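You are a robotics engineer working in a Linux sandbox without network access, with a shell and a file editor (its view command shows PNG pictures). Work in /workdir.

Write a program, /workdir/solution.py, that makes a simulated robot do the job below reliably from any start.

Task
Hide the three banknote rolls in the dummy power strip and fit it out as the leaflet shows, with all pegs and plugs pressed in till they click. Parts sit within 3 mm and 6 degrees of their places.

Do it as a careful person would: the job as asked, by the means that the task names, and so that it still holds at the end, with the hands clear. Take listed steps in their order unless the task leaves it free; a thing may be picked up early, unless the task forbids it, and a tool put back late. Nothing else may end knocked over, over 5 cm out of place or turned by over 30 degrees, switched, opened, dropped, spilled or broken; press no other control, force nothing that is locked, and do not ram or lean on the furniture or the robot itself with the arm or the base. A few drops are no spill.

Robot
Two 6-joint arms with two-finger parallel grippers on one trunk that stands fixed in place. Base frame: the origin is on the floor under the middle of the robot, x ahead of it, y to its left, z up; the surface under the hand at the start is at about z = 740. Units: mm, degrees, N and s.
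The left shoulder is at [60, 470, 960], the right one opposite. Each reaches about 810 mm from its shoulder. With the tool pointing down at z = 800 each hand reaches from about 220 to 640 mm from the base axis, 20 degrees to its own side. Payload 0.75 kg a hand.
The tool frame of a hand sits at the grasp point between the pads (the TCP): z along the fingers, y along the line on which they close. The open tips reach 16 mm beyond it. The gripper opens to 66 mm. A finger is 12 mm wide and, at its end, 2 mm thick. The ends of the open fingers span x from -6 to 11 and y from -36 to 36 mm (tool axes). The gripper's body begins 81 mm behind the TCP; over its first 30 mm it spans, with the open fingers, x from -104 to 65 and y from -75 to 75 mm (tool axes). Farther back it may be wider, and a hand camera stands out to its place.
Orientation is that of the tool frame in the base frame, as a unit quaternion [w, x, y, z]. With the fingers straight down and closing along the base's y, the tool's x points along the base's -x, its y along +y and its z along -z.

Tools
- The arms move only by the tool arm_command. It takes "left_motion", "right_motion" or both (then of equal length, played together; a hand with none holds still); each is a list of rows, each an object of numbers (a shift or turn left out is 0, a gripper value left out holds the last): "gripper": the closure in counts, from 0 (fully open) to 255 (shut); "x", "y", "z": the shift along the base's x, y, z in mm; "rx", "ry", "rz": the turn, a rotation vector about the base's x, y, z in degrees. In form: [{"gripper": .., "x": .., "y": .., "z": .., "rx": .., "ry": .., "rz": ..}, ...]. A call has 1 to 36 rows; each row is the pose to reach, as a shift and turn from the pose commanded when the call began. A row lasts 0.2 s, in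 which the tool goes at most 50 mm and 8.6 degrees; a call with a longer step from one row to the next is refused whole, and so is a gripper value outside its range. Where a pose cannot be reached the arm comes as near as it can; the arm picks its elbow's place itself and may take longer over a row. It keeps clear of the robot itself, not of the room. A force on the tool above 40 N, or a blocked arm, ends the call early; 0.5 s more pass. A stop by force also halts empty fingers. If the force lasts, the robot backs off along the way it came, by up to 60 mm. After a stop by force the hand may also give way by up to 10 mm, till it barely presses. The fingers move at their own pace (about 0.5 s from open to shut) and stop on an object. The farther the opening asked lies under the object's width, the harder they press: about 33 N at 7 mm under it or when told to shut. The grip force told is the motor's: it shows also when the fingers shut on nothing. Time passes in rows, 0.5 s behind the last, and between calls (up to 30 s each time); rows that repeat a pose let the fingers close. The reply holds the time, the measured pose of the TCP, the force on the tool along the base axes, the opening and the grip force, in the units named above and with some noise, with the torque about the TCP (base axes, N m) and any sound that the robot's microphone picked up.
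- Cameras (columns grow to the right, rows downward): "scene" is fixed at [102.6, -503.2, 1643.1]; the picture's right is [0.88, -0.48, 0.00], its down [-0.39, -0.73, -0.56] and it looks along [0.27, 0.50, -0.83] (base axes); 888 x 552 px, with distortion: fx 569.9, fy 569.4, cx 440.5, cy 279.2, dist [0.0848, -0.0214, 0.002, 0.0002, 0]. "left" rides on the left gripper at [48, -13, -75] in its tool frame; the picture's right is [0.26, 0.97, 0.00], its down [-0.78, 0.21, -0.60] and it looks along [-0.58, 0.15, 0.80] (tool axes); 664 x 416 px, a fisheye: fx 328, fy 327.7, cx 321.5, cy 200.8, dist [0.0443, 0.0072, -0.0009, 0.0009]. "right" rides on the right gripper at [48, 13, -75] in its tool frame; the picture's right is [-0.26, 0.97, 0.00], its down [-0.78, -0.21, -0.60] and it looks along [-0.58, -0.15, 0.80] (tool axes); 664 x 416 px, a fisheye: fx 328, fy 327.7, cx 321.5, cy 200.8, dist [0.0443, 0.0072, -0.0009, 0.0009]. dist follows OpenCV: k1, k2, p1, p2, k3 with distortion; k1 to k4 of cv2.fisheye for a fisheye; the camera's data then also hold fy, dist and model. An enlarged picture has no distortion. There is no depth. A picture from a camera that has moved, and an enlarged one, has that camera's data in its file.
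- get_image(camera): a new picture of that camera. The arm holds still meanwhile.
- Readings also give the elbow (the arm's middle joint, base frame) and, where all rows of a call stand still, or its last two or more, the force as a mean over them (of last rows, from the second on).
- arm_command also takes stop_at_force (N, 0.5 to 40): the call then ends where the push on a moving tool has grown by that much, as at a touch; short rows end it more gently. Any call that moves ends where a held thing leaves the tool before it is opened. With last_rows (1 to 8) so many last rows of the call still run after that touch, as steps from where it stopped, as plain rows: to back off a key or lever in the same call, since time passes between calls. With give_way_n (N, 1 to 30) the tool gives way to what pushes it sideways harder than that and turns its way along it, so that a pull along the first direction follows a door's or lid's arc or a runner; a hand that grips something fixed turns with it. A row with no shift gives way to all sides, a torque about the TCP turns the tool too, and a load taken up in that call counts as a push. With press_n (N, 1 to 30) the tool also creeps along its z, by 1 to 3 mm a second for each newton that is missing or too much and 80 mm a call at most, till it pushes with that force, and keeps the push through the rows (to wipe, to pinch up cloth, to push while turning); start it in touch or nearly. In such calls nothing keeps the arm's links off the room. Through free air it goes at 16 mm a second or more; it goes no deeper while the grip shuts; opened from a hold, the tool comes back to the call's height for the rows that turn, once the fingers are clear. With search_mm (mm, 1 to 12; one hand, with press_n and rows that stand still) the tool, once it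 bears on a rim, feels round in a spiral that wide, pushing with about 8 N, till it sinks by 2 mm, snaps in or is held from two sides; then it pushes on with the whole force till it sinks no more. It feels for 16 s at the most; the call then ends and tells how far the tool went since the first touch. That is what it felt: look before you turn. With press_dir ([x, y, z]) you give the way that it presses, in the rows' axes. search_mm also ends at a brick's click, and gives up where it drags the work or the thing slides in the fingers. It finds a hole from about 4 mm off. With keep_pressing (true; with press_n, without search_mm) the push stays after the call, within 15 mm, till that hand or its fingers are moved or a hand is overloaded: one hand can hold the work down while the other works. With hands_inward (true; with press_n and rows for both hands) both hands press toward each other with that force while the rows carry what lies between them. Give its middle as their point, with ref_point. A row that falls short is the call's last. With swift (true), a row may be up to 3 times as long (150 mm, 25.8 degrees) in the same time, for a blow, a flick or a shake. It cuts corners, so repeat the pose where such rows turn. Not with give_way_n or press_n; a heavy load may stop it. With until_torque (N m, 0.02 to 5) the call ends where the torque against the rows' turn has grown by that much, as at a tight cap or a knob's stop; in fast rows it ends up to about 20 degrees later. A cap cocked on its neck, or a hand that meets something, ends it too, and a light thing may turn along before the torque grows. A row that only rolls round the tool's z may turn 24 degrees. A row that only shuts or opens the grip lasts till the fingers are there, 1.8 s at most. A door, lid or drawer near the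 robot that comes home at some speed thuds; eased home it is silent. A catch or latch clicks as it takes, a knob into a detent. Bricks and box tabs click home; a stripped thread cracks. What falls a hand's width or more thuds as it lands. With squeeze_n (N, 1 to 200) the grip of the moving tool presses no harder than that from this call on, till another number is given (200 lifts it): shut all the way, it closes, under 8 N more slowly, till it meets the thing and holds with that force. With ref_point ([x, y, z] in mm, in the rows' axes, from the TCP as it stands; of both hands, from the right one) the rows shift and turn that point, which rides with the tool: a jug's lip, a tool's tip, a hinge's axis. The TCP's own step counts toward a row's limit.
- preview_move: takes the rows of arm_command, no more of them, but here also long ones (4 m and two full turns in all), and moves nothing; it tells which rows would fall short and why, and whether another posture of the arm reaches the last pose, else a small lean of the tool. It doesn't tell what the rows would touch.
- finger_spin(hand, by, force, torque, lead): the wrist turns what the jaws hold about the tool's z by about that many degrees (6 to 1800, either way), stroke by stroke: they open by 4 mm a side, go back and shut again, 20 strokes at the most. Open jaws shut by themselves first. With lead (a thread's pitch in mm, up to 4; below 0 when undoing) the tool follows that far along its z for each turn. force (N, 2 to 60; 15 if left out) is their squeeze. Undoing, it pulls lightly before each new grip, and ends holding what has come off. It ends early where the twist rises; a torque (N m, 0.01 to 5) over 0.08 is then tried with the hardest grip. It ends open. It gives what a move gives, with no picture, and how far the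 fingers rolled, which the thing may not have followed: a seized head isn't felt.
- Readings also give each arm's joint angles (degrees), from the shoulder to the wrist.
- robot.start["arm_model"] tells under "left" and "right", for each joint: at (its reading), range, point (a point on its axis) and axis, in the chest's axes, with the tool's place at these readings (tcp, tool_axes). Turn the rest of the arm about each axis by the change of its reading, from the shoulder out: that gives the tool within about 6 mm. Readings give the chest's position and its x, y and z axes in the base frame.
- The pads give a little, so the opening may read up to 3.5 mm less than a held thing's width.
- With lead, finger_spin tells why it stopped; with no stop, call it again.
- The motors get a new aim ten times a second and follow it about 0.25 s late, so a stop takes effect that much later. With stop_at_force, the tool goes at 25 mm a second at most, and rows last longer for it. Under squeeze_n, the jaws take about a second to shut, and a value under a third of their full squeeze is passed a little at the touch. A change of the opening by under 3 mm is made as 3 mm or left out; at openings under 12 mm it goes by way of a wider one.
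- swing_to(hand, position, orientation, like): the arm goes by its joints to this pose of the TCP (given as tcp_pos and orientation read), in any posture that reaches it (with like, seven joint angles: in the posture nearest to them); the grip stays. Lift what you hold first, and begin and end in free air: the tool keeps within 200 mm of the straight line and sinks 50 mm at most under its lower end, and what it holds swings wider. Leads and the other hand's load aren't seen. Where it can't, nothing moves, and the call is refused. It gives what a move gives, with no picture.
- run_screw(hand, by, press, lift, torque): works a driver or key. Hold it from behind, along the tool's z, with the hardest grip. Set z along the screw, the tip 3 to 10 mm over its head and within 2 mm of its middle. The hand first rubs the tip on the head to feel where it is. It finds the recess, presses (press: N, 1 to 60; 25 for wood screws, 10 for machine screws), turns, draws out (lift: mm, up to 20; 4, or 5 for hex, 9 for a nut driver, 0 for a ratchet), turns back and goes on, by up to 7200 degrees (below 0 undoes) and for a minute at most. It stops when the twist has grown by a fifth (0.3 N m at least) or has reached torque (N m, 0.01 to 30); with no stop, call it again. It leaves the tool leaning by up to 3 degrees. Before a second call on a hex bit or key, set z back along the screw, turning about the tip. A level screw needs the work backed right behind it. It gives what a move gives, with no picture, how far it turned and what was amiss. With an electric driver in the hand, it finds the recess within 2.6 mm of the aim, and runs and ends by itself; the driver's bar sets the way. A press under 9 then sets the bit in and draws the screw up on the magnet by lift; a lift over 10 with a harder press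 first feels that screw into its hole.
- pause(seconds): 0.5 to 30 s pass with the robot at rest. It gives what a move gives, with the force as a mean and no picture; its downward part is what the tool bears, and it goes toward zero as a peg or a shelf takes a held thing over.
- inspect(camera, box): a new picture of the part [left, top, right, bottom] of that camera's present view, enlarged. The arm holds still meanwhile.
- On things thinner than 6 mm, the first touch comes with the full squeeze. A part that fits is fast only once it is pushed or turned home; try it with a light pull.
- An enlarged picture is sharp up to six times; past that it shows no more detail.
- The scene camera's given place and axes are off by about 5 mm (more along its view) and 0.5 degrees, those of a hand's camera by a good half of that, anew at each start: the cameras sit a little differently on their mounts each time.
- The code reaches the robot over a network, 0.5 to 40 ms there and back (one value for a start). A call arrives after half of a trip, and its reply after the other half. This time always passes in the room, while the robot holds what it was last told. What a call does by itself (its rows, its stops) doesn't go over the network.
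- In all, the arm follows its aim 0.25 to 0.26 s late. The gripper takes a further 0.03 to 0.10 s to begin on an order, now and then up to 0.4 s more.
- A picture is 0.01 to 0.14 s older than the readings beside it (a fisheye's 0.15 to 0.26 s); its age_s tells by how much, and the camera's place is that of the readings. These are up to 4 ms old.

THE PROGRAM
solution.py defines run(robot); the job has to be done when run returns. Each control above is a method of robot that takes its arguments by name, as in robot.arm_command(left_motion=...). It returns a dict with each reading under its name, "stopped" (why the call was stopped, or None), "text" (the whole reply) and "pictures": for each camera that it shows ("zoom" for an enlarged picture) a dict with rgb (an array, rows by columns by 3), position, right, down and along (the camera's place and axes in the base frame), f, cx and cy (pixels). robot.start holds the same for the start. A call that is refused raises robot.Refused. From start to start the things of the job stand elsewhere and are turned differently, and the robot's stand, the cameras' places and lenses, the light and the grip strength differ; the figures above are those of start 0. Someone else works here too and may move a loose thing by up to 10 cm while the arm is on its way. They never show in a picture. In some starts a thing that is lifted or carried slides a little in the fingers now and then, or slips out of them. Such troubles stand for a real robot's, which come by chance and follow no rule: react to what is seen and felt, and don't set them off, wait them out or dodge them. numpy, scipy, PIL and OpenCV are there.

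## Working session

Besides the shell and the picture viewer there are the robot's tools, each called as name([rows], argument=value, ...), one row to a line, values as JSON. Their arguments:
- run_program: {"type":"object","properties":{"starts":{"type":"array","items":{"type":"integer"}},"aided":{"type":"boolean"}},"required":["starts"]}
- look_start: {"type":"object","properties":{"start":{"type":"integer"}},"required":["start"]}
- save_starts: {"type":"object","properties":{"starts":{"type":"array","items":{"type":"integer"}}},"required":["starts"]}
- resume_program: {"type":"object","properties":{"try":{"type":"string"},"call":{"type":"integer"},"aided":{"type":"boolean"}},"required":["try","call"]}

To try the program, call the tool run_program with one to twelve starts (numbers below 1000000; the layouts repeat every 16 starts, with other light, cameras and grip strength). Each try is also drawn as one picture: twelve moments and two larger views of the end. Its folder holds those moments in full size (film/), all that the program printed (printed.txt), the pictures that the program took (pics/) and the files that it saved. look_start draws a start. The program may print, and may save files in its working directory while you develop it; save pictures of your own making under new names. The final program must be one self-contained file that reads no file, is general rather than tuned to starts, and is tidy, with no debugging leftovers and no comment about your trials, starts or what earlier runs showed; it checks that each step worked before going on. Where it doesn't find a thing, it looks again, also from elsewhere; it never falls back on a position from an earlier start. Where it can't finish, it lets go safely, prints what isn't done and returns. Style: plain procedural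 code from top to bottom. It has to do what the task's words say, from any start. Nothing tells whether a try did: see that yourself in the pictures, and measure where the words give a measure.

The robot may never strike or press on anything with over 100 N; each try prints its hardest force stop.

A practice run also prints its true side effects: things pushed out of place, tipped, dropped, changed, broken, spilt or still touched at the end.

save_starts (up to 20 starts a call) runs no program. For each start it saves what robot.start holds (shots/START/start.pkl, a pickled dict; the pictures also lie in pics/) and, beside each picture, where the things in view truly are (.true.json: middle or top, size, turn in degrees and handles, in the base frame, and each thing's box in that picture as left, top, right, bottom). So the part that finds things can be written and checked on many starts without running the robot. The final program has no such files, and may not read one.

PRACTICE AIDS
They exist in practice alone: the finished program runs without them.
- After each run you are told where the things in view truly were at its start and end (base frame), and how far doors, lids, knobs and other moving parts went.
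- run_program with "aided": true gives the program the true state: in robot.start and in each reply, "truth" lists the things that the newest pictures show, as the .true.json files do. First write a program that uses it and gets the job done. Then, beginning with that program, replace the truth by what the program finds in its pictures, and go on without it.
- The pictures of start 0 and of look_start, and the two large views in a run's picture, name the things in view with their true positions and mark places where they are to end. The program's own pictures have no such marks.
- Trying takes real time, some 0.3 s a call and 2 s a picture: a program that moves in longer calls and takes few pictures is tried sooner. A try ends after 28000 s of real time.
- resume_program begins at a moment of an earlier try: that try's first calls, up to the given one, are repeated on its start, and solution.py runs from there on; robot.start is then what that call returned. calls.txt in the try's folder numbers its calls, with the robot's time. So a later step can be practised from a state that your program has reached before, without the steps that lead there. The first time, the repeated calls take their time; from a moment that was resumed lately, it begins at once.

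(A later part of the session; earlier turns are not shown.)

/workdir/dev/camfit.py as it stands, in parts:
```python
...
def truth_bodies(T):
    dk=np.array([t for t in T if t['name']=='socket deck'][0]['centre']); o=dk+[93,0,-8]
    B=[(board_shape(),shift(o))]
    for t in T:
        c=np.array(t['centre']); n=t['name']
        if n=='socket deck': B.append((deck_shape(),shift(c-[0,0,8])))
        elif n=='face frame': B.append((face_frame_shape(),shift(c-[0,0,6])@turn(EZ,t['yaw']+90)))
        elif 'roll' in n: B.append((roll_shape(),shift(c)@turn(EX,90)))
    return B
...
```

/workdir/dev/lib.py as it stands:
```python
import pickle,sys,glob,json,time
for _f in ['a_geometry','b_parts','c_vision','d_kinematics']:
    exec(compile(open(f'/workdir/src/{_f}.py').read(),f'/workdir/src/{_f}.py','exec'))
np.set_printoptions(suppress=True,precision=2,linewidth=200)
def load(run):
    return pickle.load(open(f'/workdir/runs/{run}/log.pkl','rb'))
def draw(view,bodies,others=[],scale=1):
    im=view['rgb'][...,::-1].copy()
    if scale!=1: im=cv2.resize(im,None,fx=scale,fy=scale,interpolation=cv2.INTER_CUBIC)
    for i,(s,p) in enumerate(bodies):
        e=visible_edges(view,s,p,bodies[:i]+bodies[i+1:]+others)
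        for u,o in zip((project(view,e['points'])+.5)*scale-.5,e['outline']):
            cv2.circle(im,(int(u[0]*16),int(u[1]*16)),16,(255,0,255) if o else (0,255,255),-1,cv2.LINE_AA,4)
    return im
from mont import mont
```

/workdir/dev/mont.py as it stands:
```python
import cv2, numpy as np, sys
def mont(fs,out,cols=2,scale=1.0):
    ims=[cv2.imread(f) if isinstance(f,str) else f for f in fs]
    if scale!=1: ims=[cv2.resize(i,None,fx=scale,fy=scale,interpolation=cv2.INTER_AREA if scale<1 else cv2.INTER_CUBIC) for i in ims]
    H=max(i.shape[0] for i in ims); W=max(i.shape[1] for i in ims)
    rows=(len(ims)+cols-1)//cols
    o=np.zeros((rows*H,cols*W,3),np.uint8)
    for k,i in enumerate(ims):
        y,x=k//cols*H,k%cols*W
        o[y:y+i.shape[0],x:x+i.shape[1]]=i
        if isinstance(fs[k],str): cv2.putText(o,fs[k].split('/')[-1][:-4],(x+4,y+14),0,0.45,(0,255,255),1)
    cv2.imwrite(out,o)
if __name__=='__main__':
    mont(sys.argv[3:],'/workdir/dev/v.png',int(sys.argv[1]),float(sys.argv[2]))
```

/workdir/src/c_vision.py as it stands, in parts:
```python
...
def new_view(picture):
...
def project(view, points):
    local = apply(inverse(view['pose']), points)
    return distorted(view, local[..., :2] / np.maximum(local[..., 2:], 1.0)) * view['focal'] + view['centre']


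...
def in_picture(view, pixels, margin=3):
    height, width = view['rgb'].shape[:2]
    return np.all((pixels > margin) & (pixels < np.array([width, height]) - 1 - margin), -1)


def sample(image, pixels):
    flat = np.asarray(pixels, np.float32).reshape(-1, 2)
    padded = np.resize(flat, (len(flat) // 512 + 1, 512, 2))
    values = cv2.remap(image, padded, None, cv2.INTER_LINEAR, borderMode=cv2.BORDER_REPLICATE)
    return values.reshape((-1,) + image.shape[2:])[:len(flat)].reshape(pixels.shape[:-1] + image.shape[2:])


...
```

View /workdir/dev/v.png

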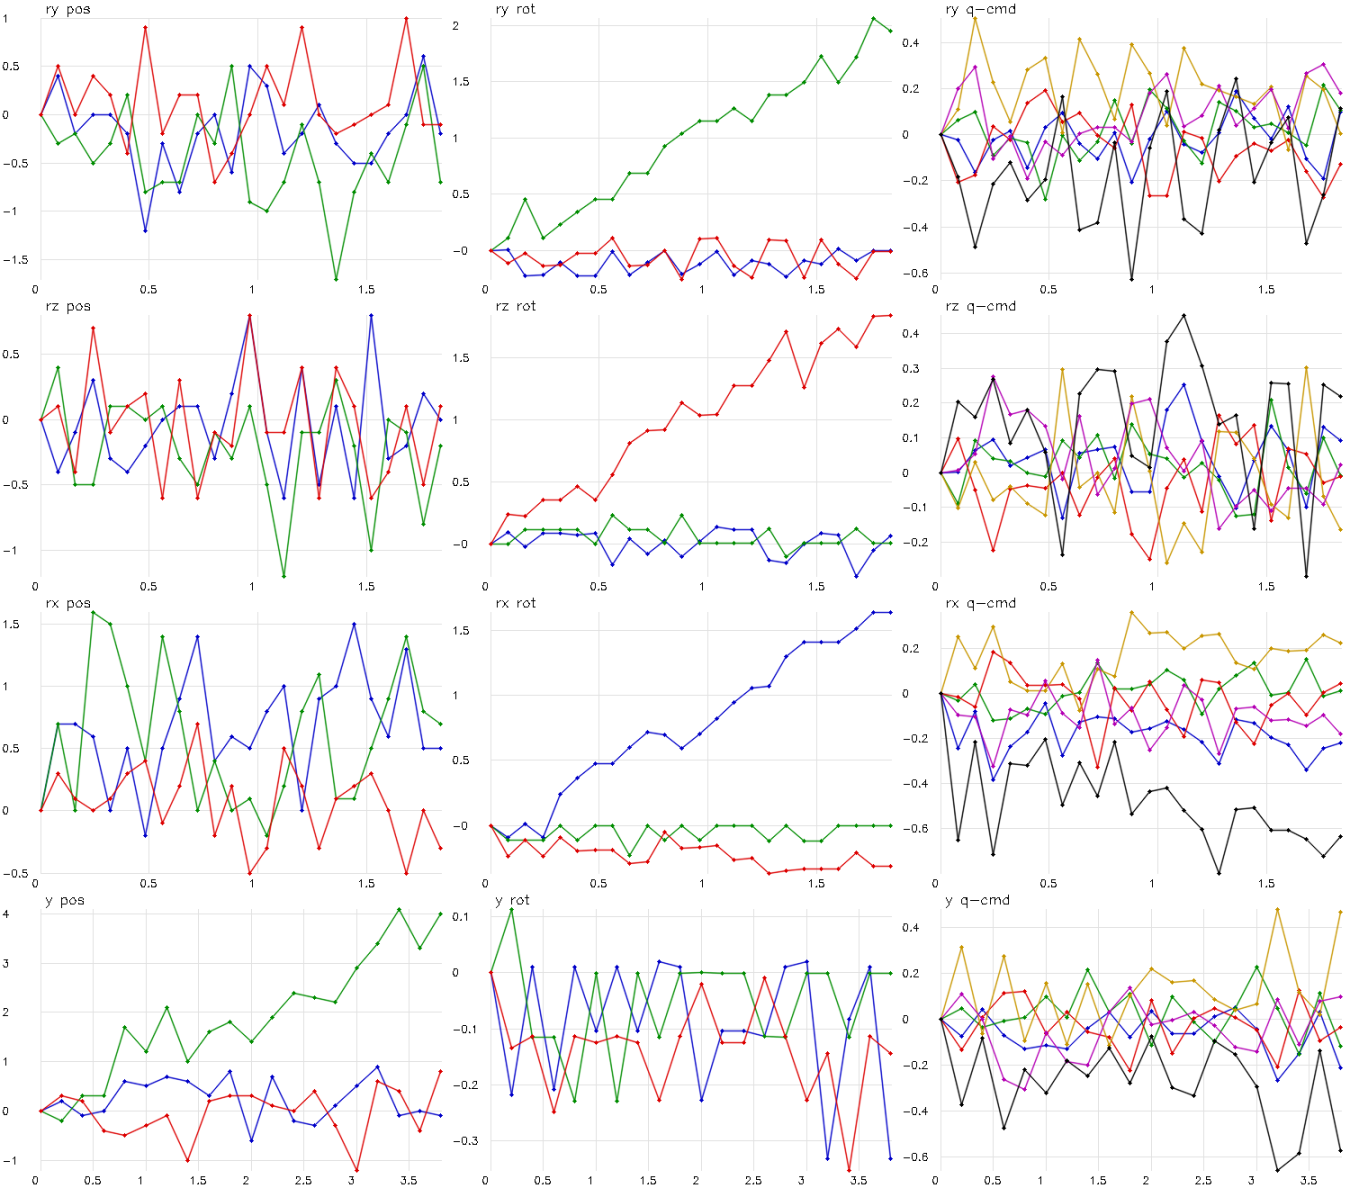

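```bash
cd /workdir/dev; cat > t.py <<'E'
from lib import *
L=load('006_start4')
ims=[]
for i,l in enumerate(L):
    if l[0]=='arm_command': last=l
    if l[0]=='get_image' and i>90 and l[1]['camera']=='left':
        print(i,last[2]['left_grip_width']); ims.append(l[2]['pictures']['left']['rgb'][...,::-1])
ims=[(255*(i/255.)**.7).astype(np.uint8) for i in ims]
mont(ims[:6],'v.png',2,1.1)
E
python t.py
```

```text
129 66.1
131 50.0
133 35.0
135 18.9
137 5.9
139 0.0
```

View /workdir/dev/v.png

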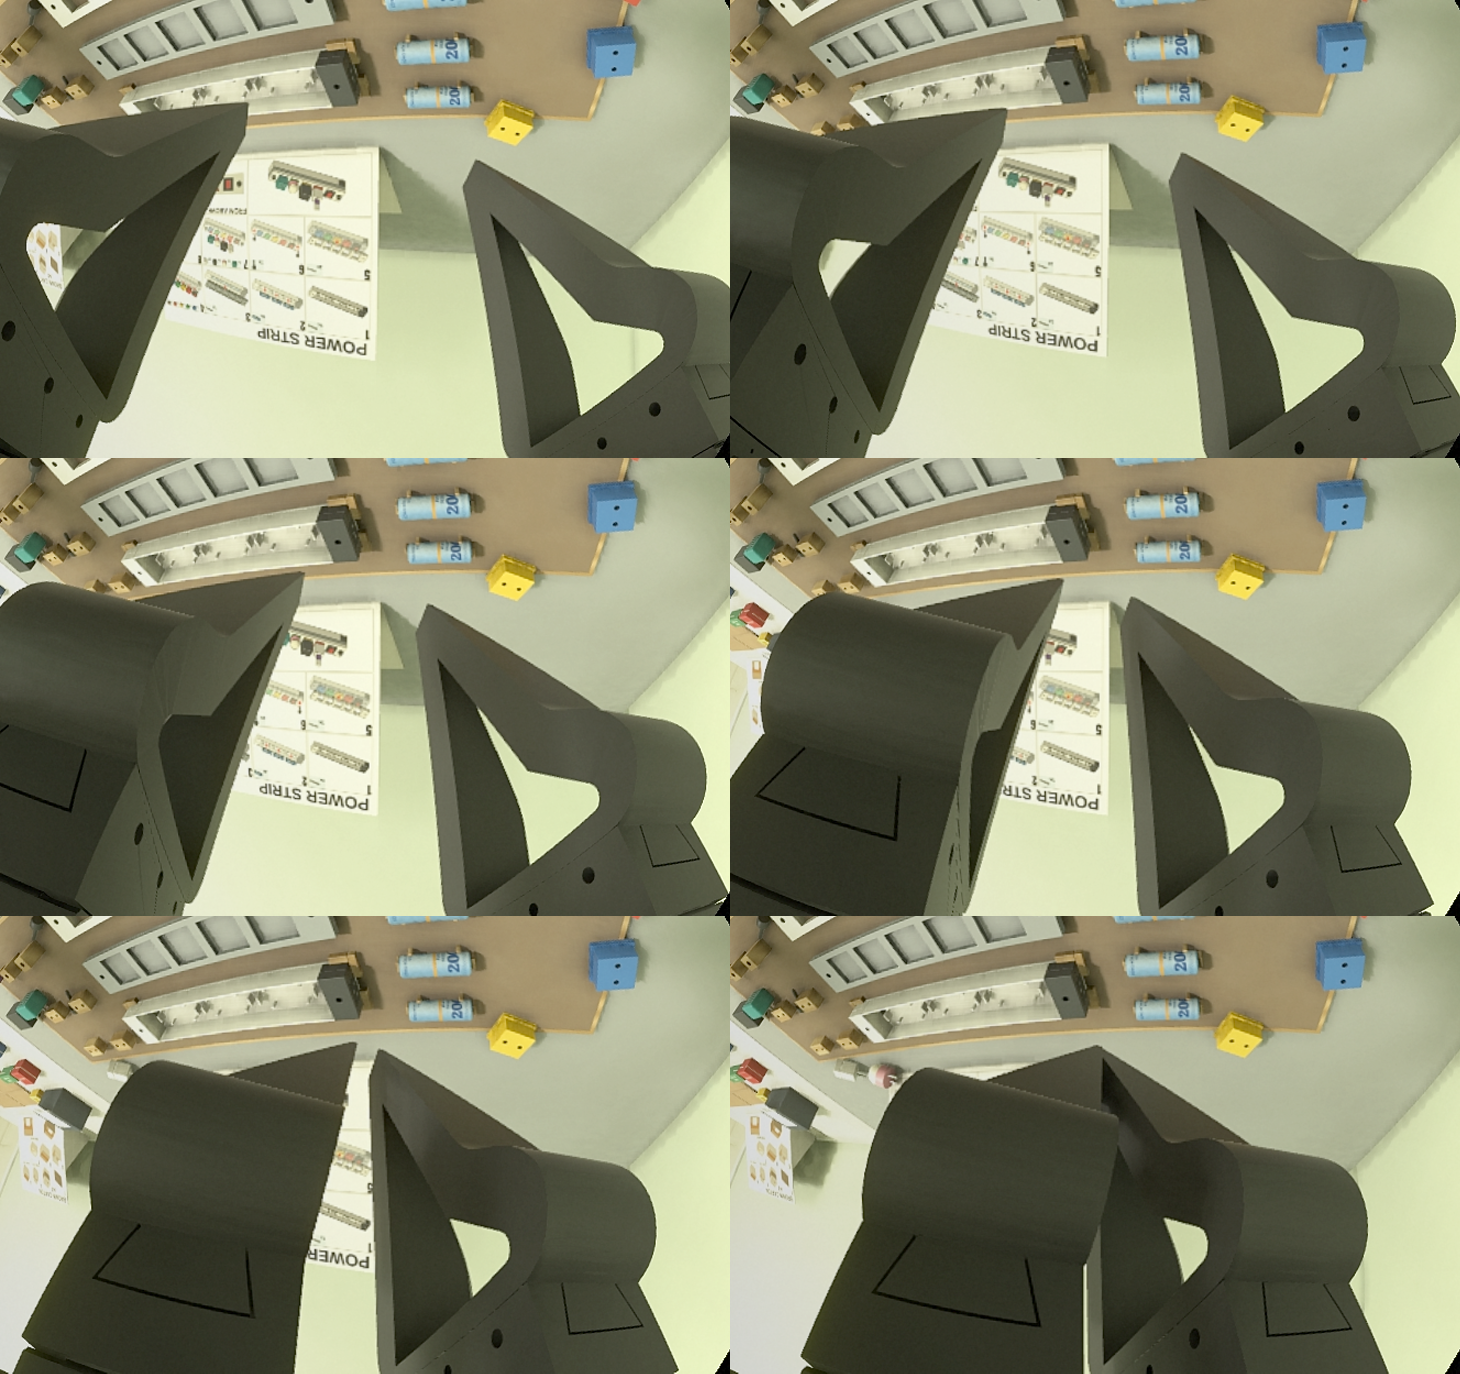

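```bash
cd /workdir/dev; cat ortho.py; cat > t.py <<'E'
from camfit import *
ims=[]
for s in (0,4,10,14,9,3):
    S=pickle.load(open(f'/workdir/shots/{s}/start.pkl','rb')); T=json.load(open(glob.glob(f'/workdir/shots/{s}/pics/*scene.true.json')[0]))
    if isinstance(T,dict): print(T.keys()); T=T.get('things',T)
    dk=[t for t in T if t['name']=='socket deck'][0]; o=np.array(dk.get('centre',dk.get('middle')))+[93,0,-8]
    v=new_view(S['pictures']['scene'])
    xs=np.arange(550,-450,-2.);ys=np.arange(800,-800,-2.)
    P=np.stack(np.meshgrid(xs,ys,[-8.],indexing='ij'),-1)[:,:,0]+o
    u=project(v,P); im=sample(v['rgb'],u)[...,::-1]*in_picture(v,u)[...,None]; im=np.ascontiguousarray(im.astype(np.uint8))
    for x in range(-400,600,100): cv2.putText(im,str(x),(0,int((550-x)/2)),0,.4,(0,0,255)); cv2.line(im,(30,int((550-x)/2)),(800,int((550-x)/2)),(0,0,255) if x%200==0 else (120,120,255),1) if x in(-400,100,200,300,400) else None
    for y in range(-700,800,100): cv2.putText(im,str(y),(int((800-y)/2),12),0,.35,(0,0,255)); cv2.line(im,(int((800-y)/2),0),(int((800-y)/2),500),(0,0,255),1) if y in(600,500,200,-200,-600) else None
    cv2.putText(im,f'{s} {o}',(300,490),0,.5,(0,255,255)); ims.append(im)
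mont(ims,'v.png',2,.95)
E
python t.py
```

```text
import pickle,cv2,numpy as np,sys
sys.path.insert(0,'/workdir/dev')
from harness import proj
def load(run):
    L=pickle.load(open(f'/workdir/runs/{run}/log.pkl','rb'))
    return L,[p for l in L[1:] for c,p in l[2].get('pictures',{}).items()]
def ortho(pics,x0,x1,y0,y1,z,s):
    xs=np.arange(x1,x0,-s); ys=np.arange(y1,y0,-s)
    X,Y=np.meshgrid(xs,ys,indexing='ij'); P=np.c_[X.ravel(),Y.ravel(),np.full(X.size,z)]
    out=np.zeros(X.shape+(3,),np.uint8)
    for p in pics:
        u=proj(p,P).reshape(X.shape+(2,)).astype(np.float32); H,W=p['rgb'].shape[:2]
        m=(u[...,0]>1)&(u[...,0]<W-2)&(u[...,1]>1)&(u[...,1]<H-2)
        out[m]=cv2.remap(p['rgb'],u[...,0],u[...,1],cv2.INTER_LINEAR)[m]
    return out[...,::-1].copy()
if __name__=='__main__':
    L,pics=load('004_start14')
    o=ortho(pics,320,680,-430,430,748,0.5)
    for x in range(350,680,50): cv2.line(o,(0,(680-x)*2),(12,(680-x)*2),(0,255,255)); cv2.putText(o,str(x),(14,(680-x)*2+4),0,.4,(0,255,255))
    cv2.imwrite('/workdir/dev/v.png',o); print(pics[0]['position'])
dict_keys(['time_s', 'things'])
dict_keys(['time_s', 'things'])
dict_keys(['time_s', 'things'])
dict_keys(['time_s', 'things'])
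dict_keys(['time_s', 'things'])
dict_keys(['time_s', 'things'])
```

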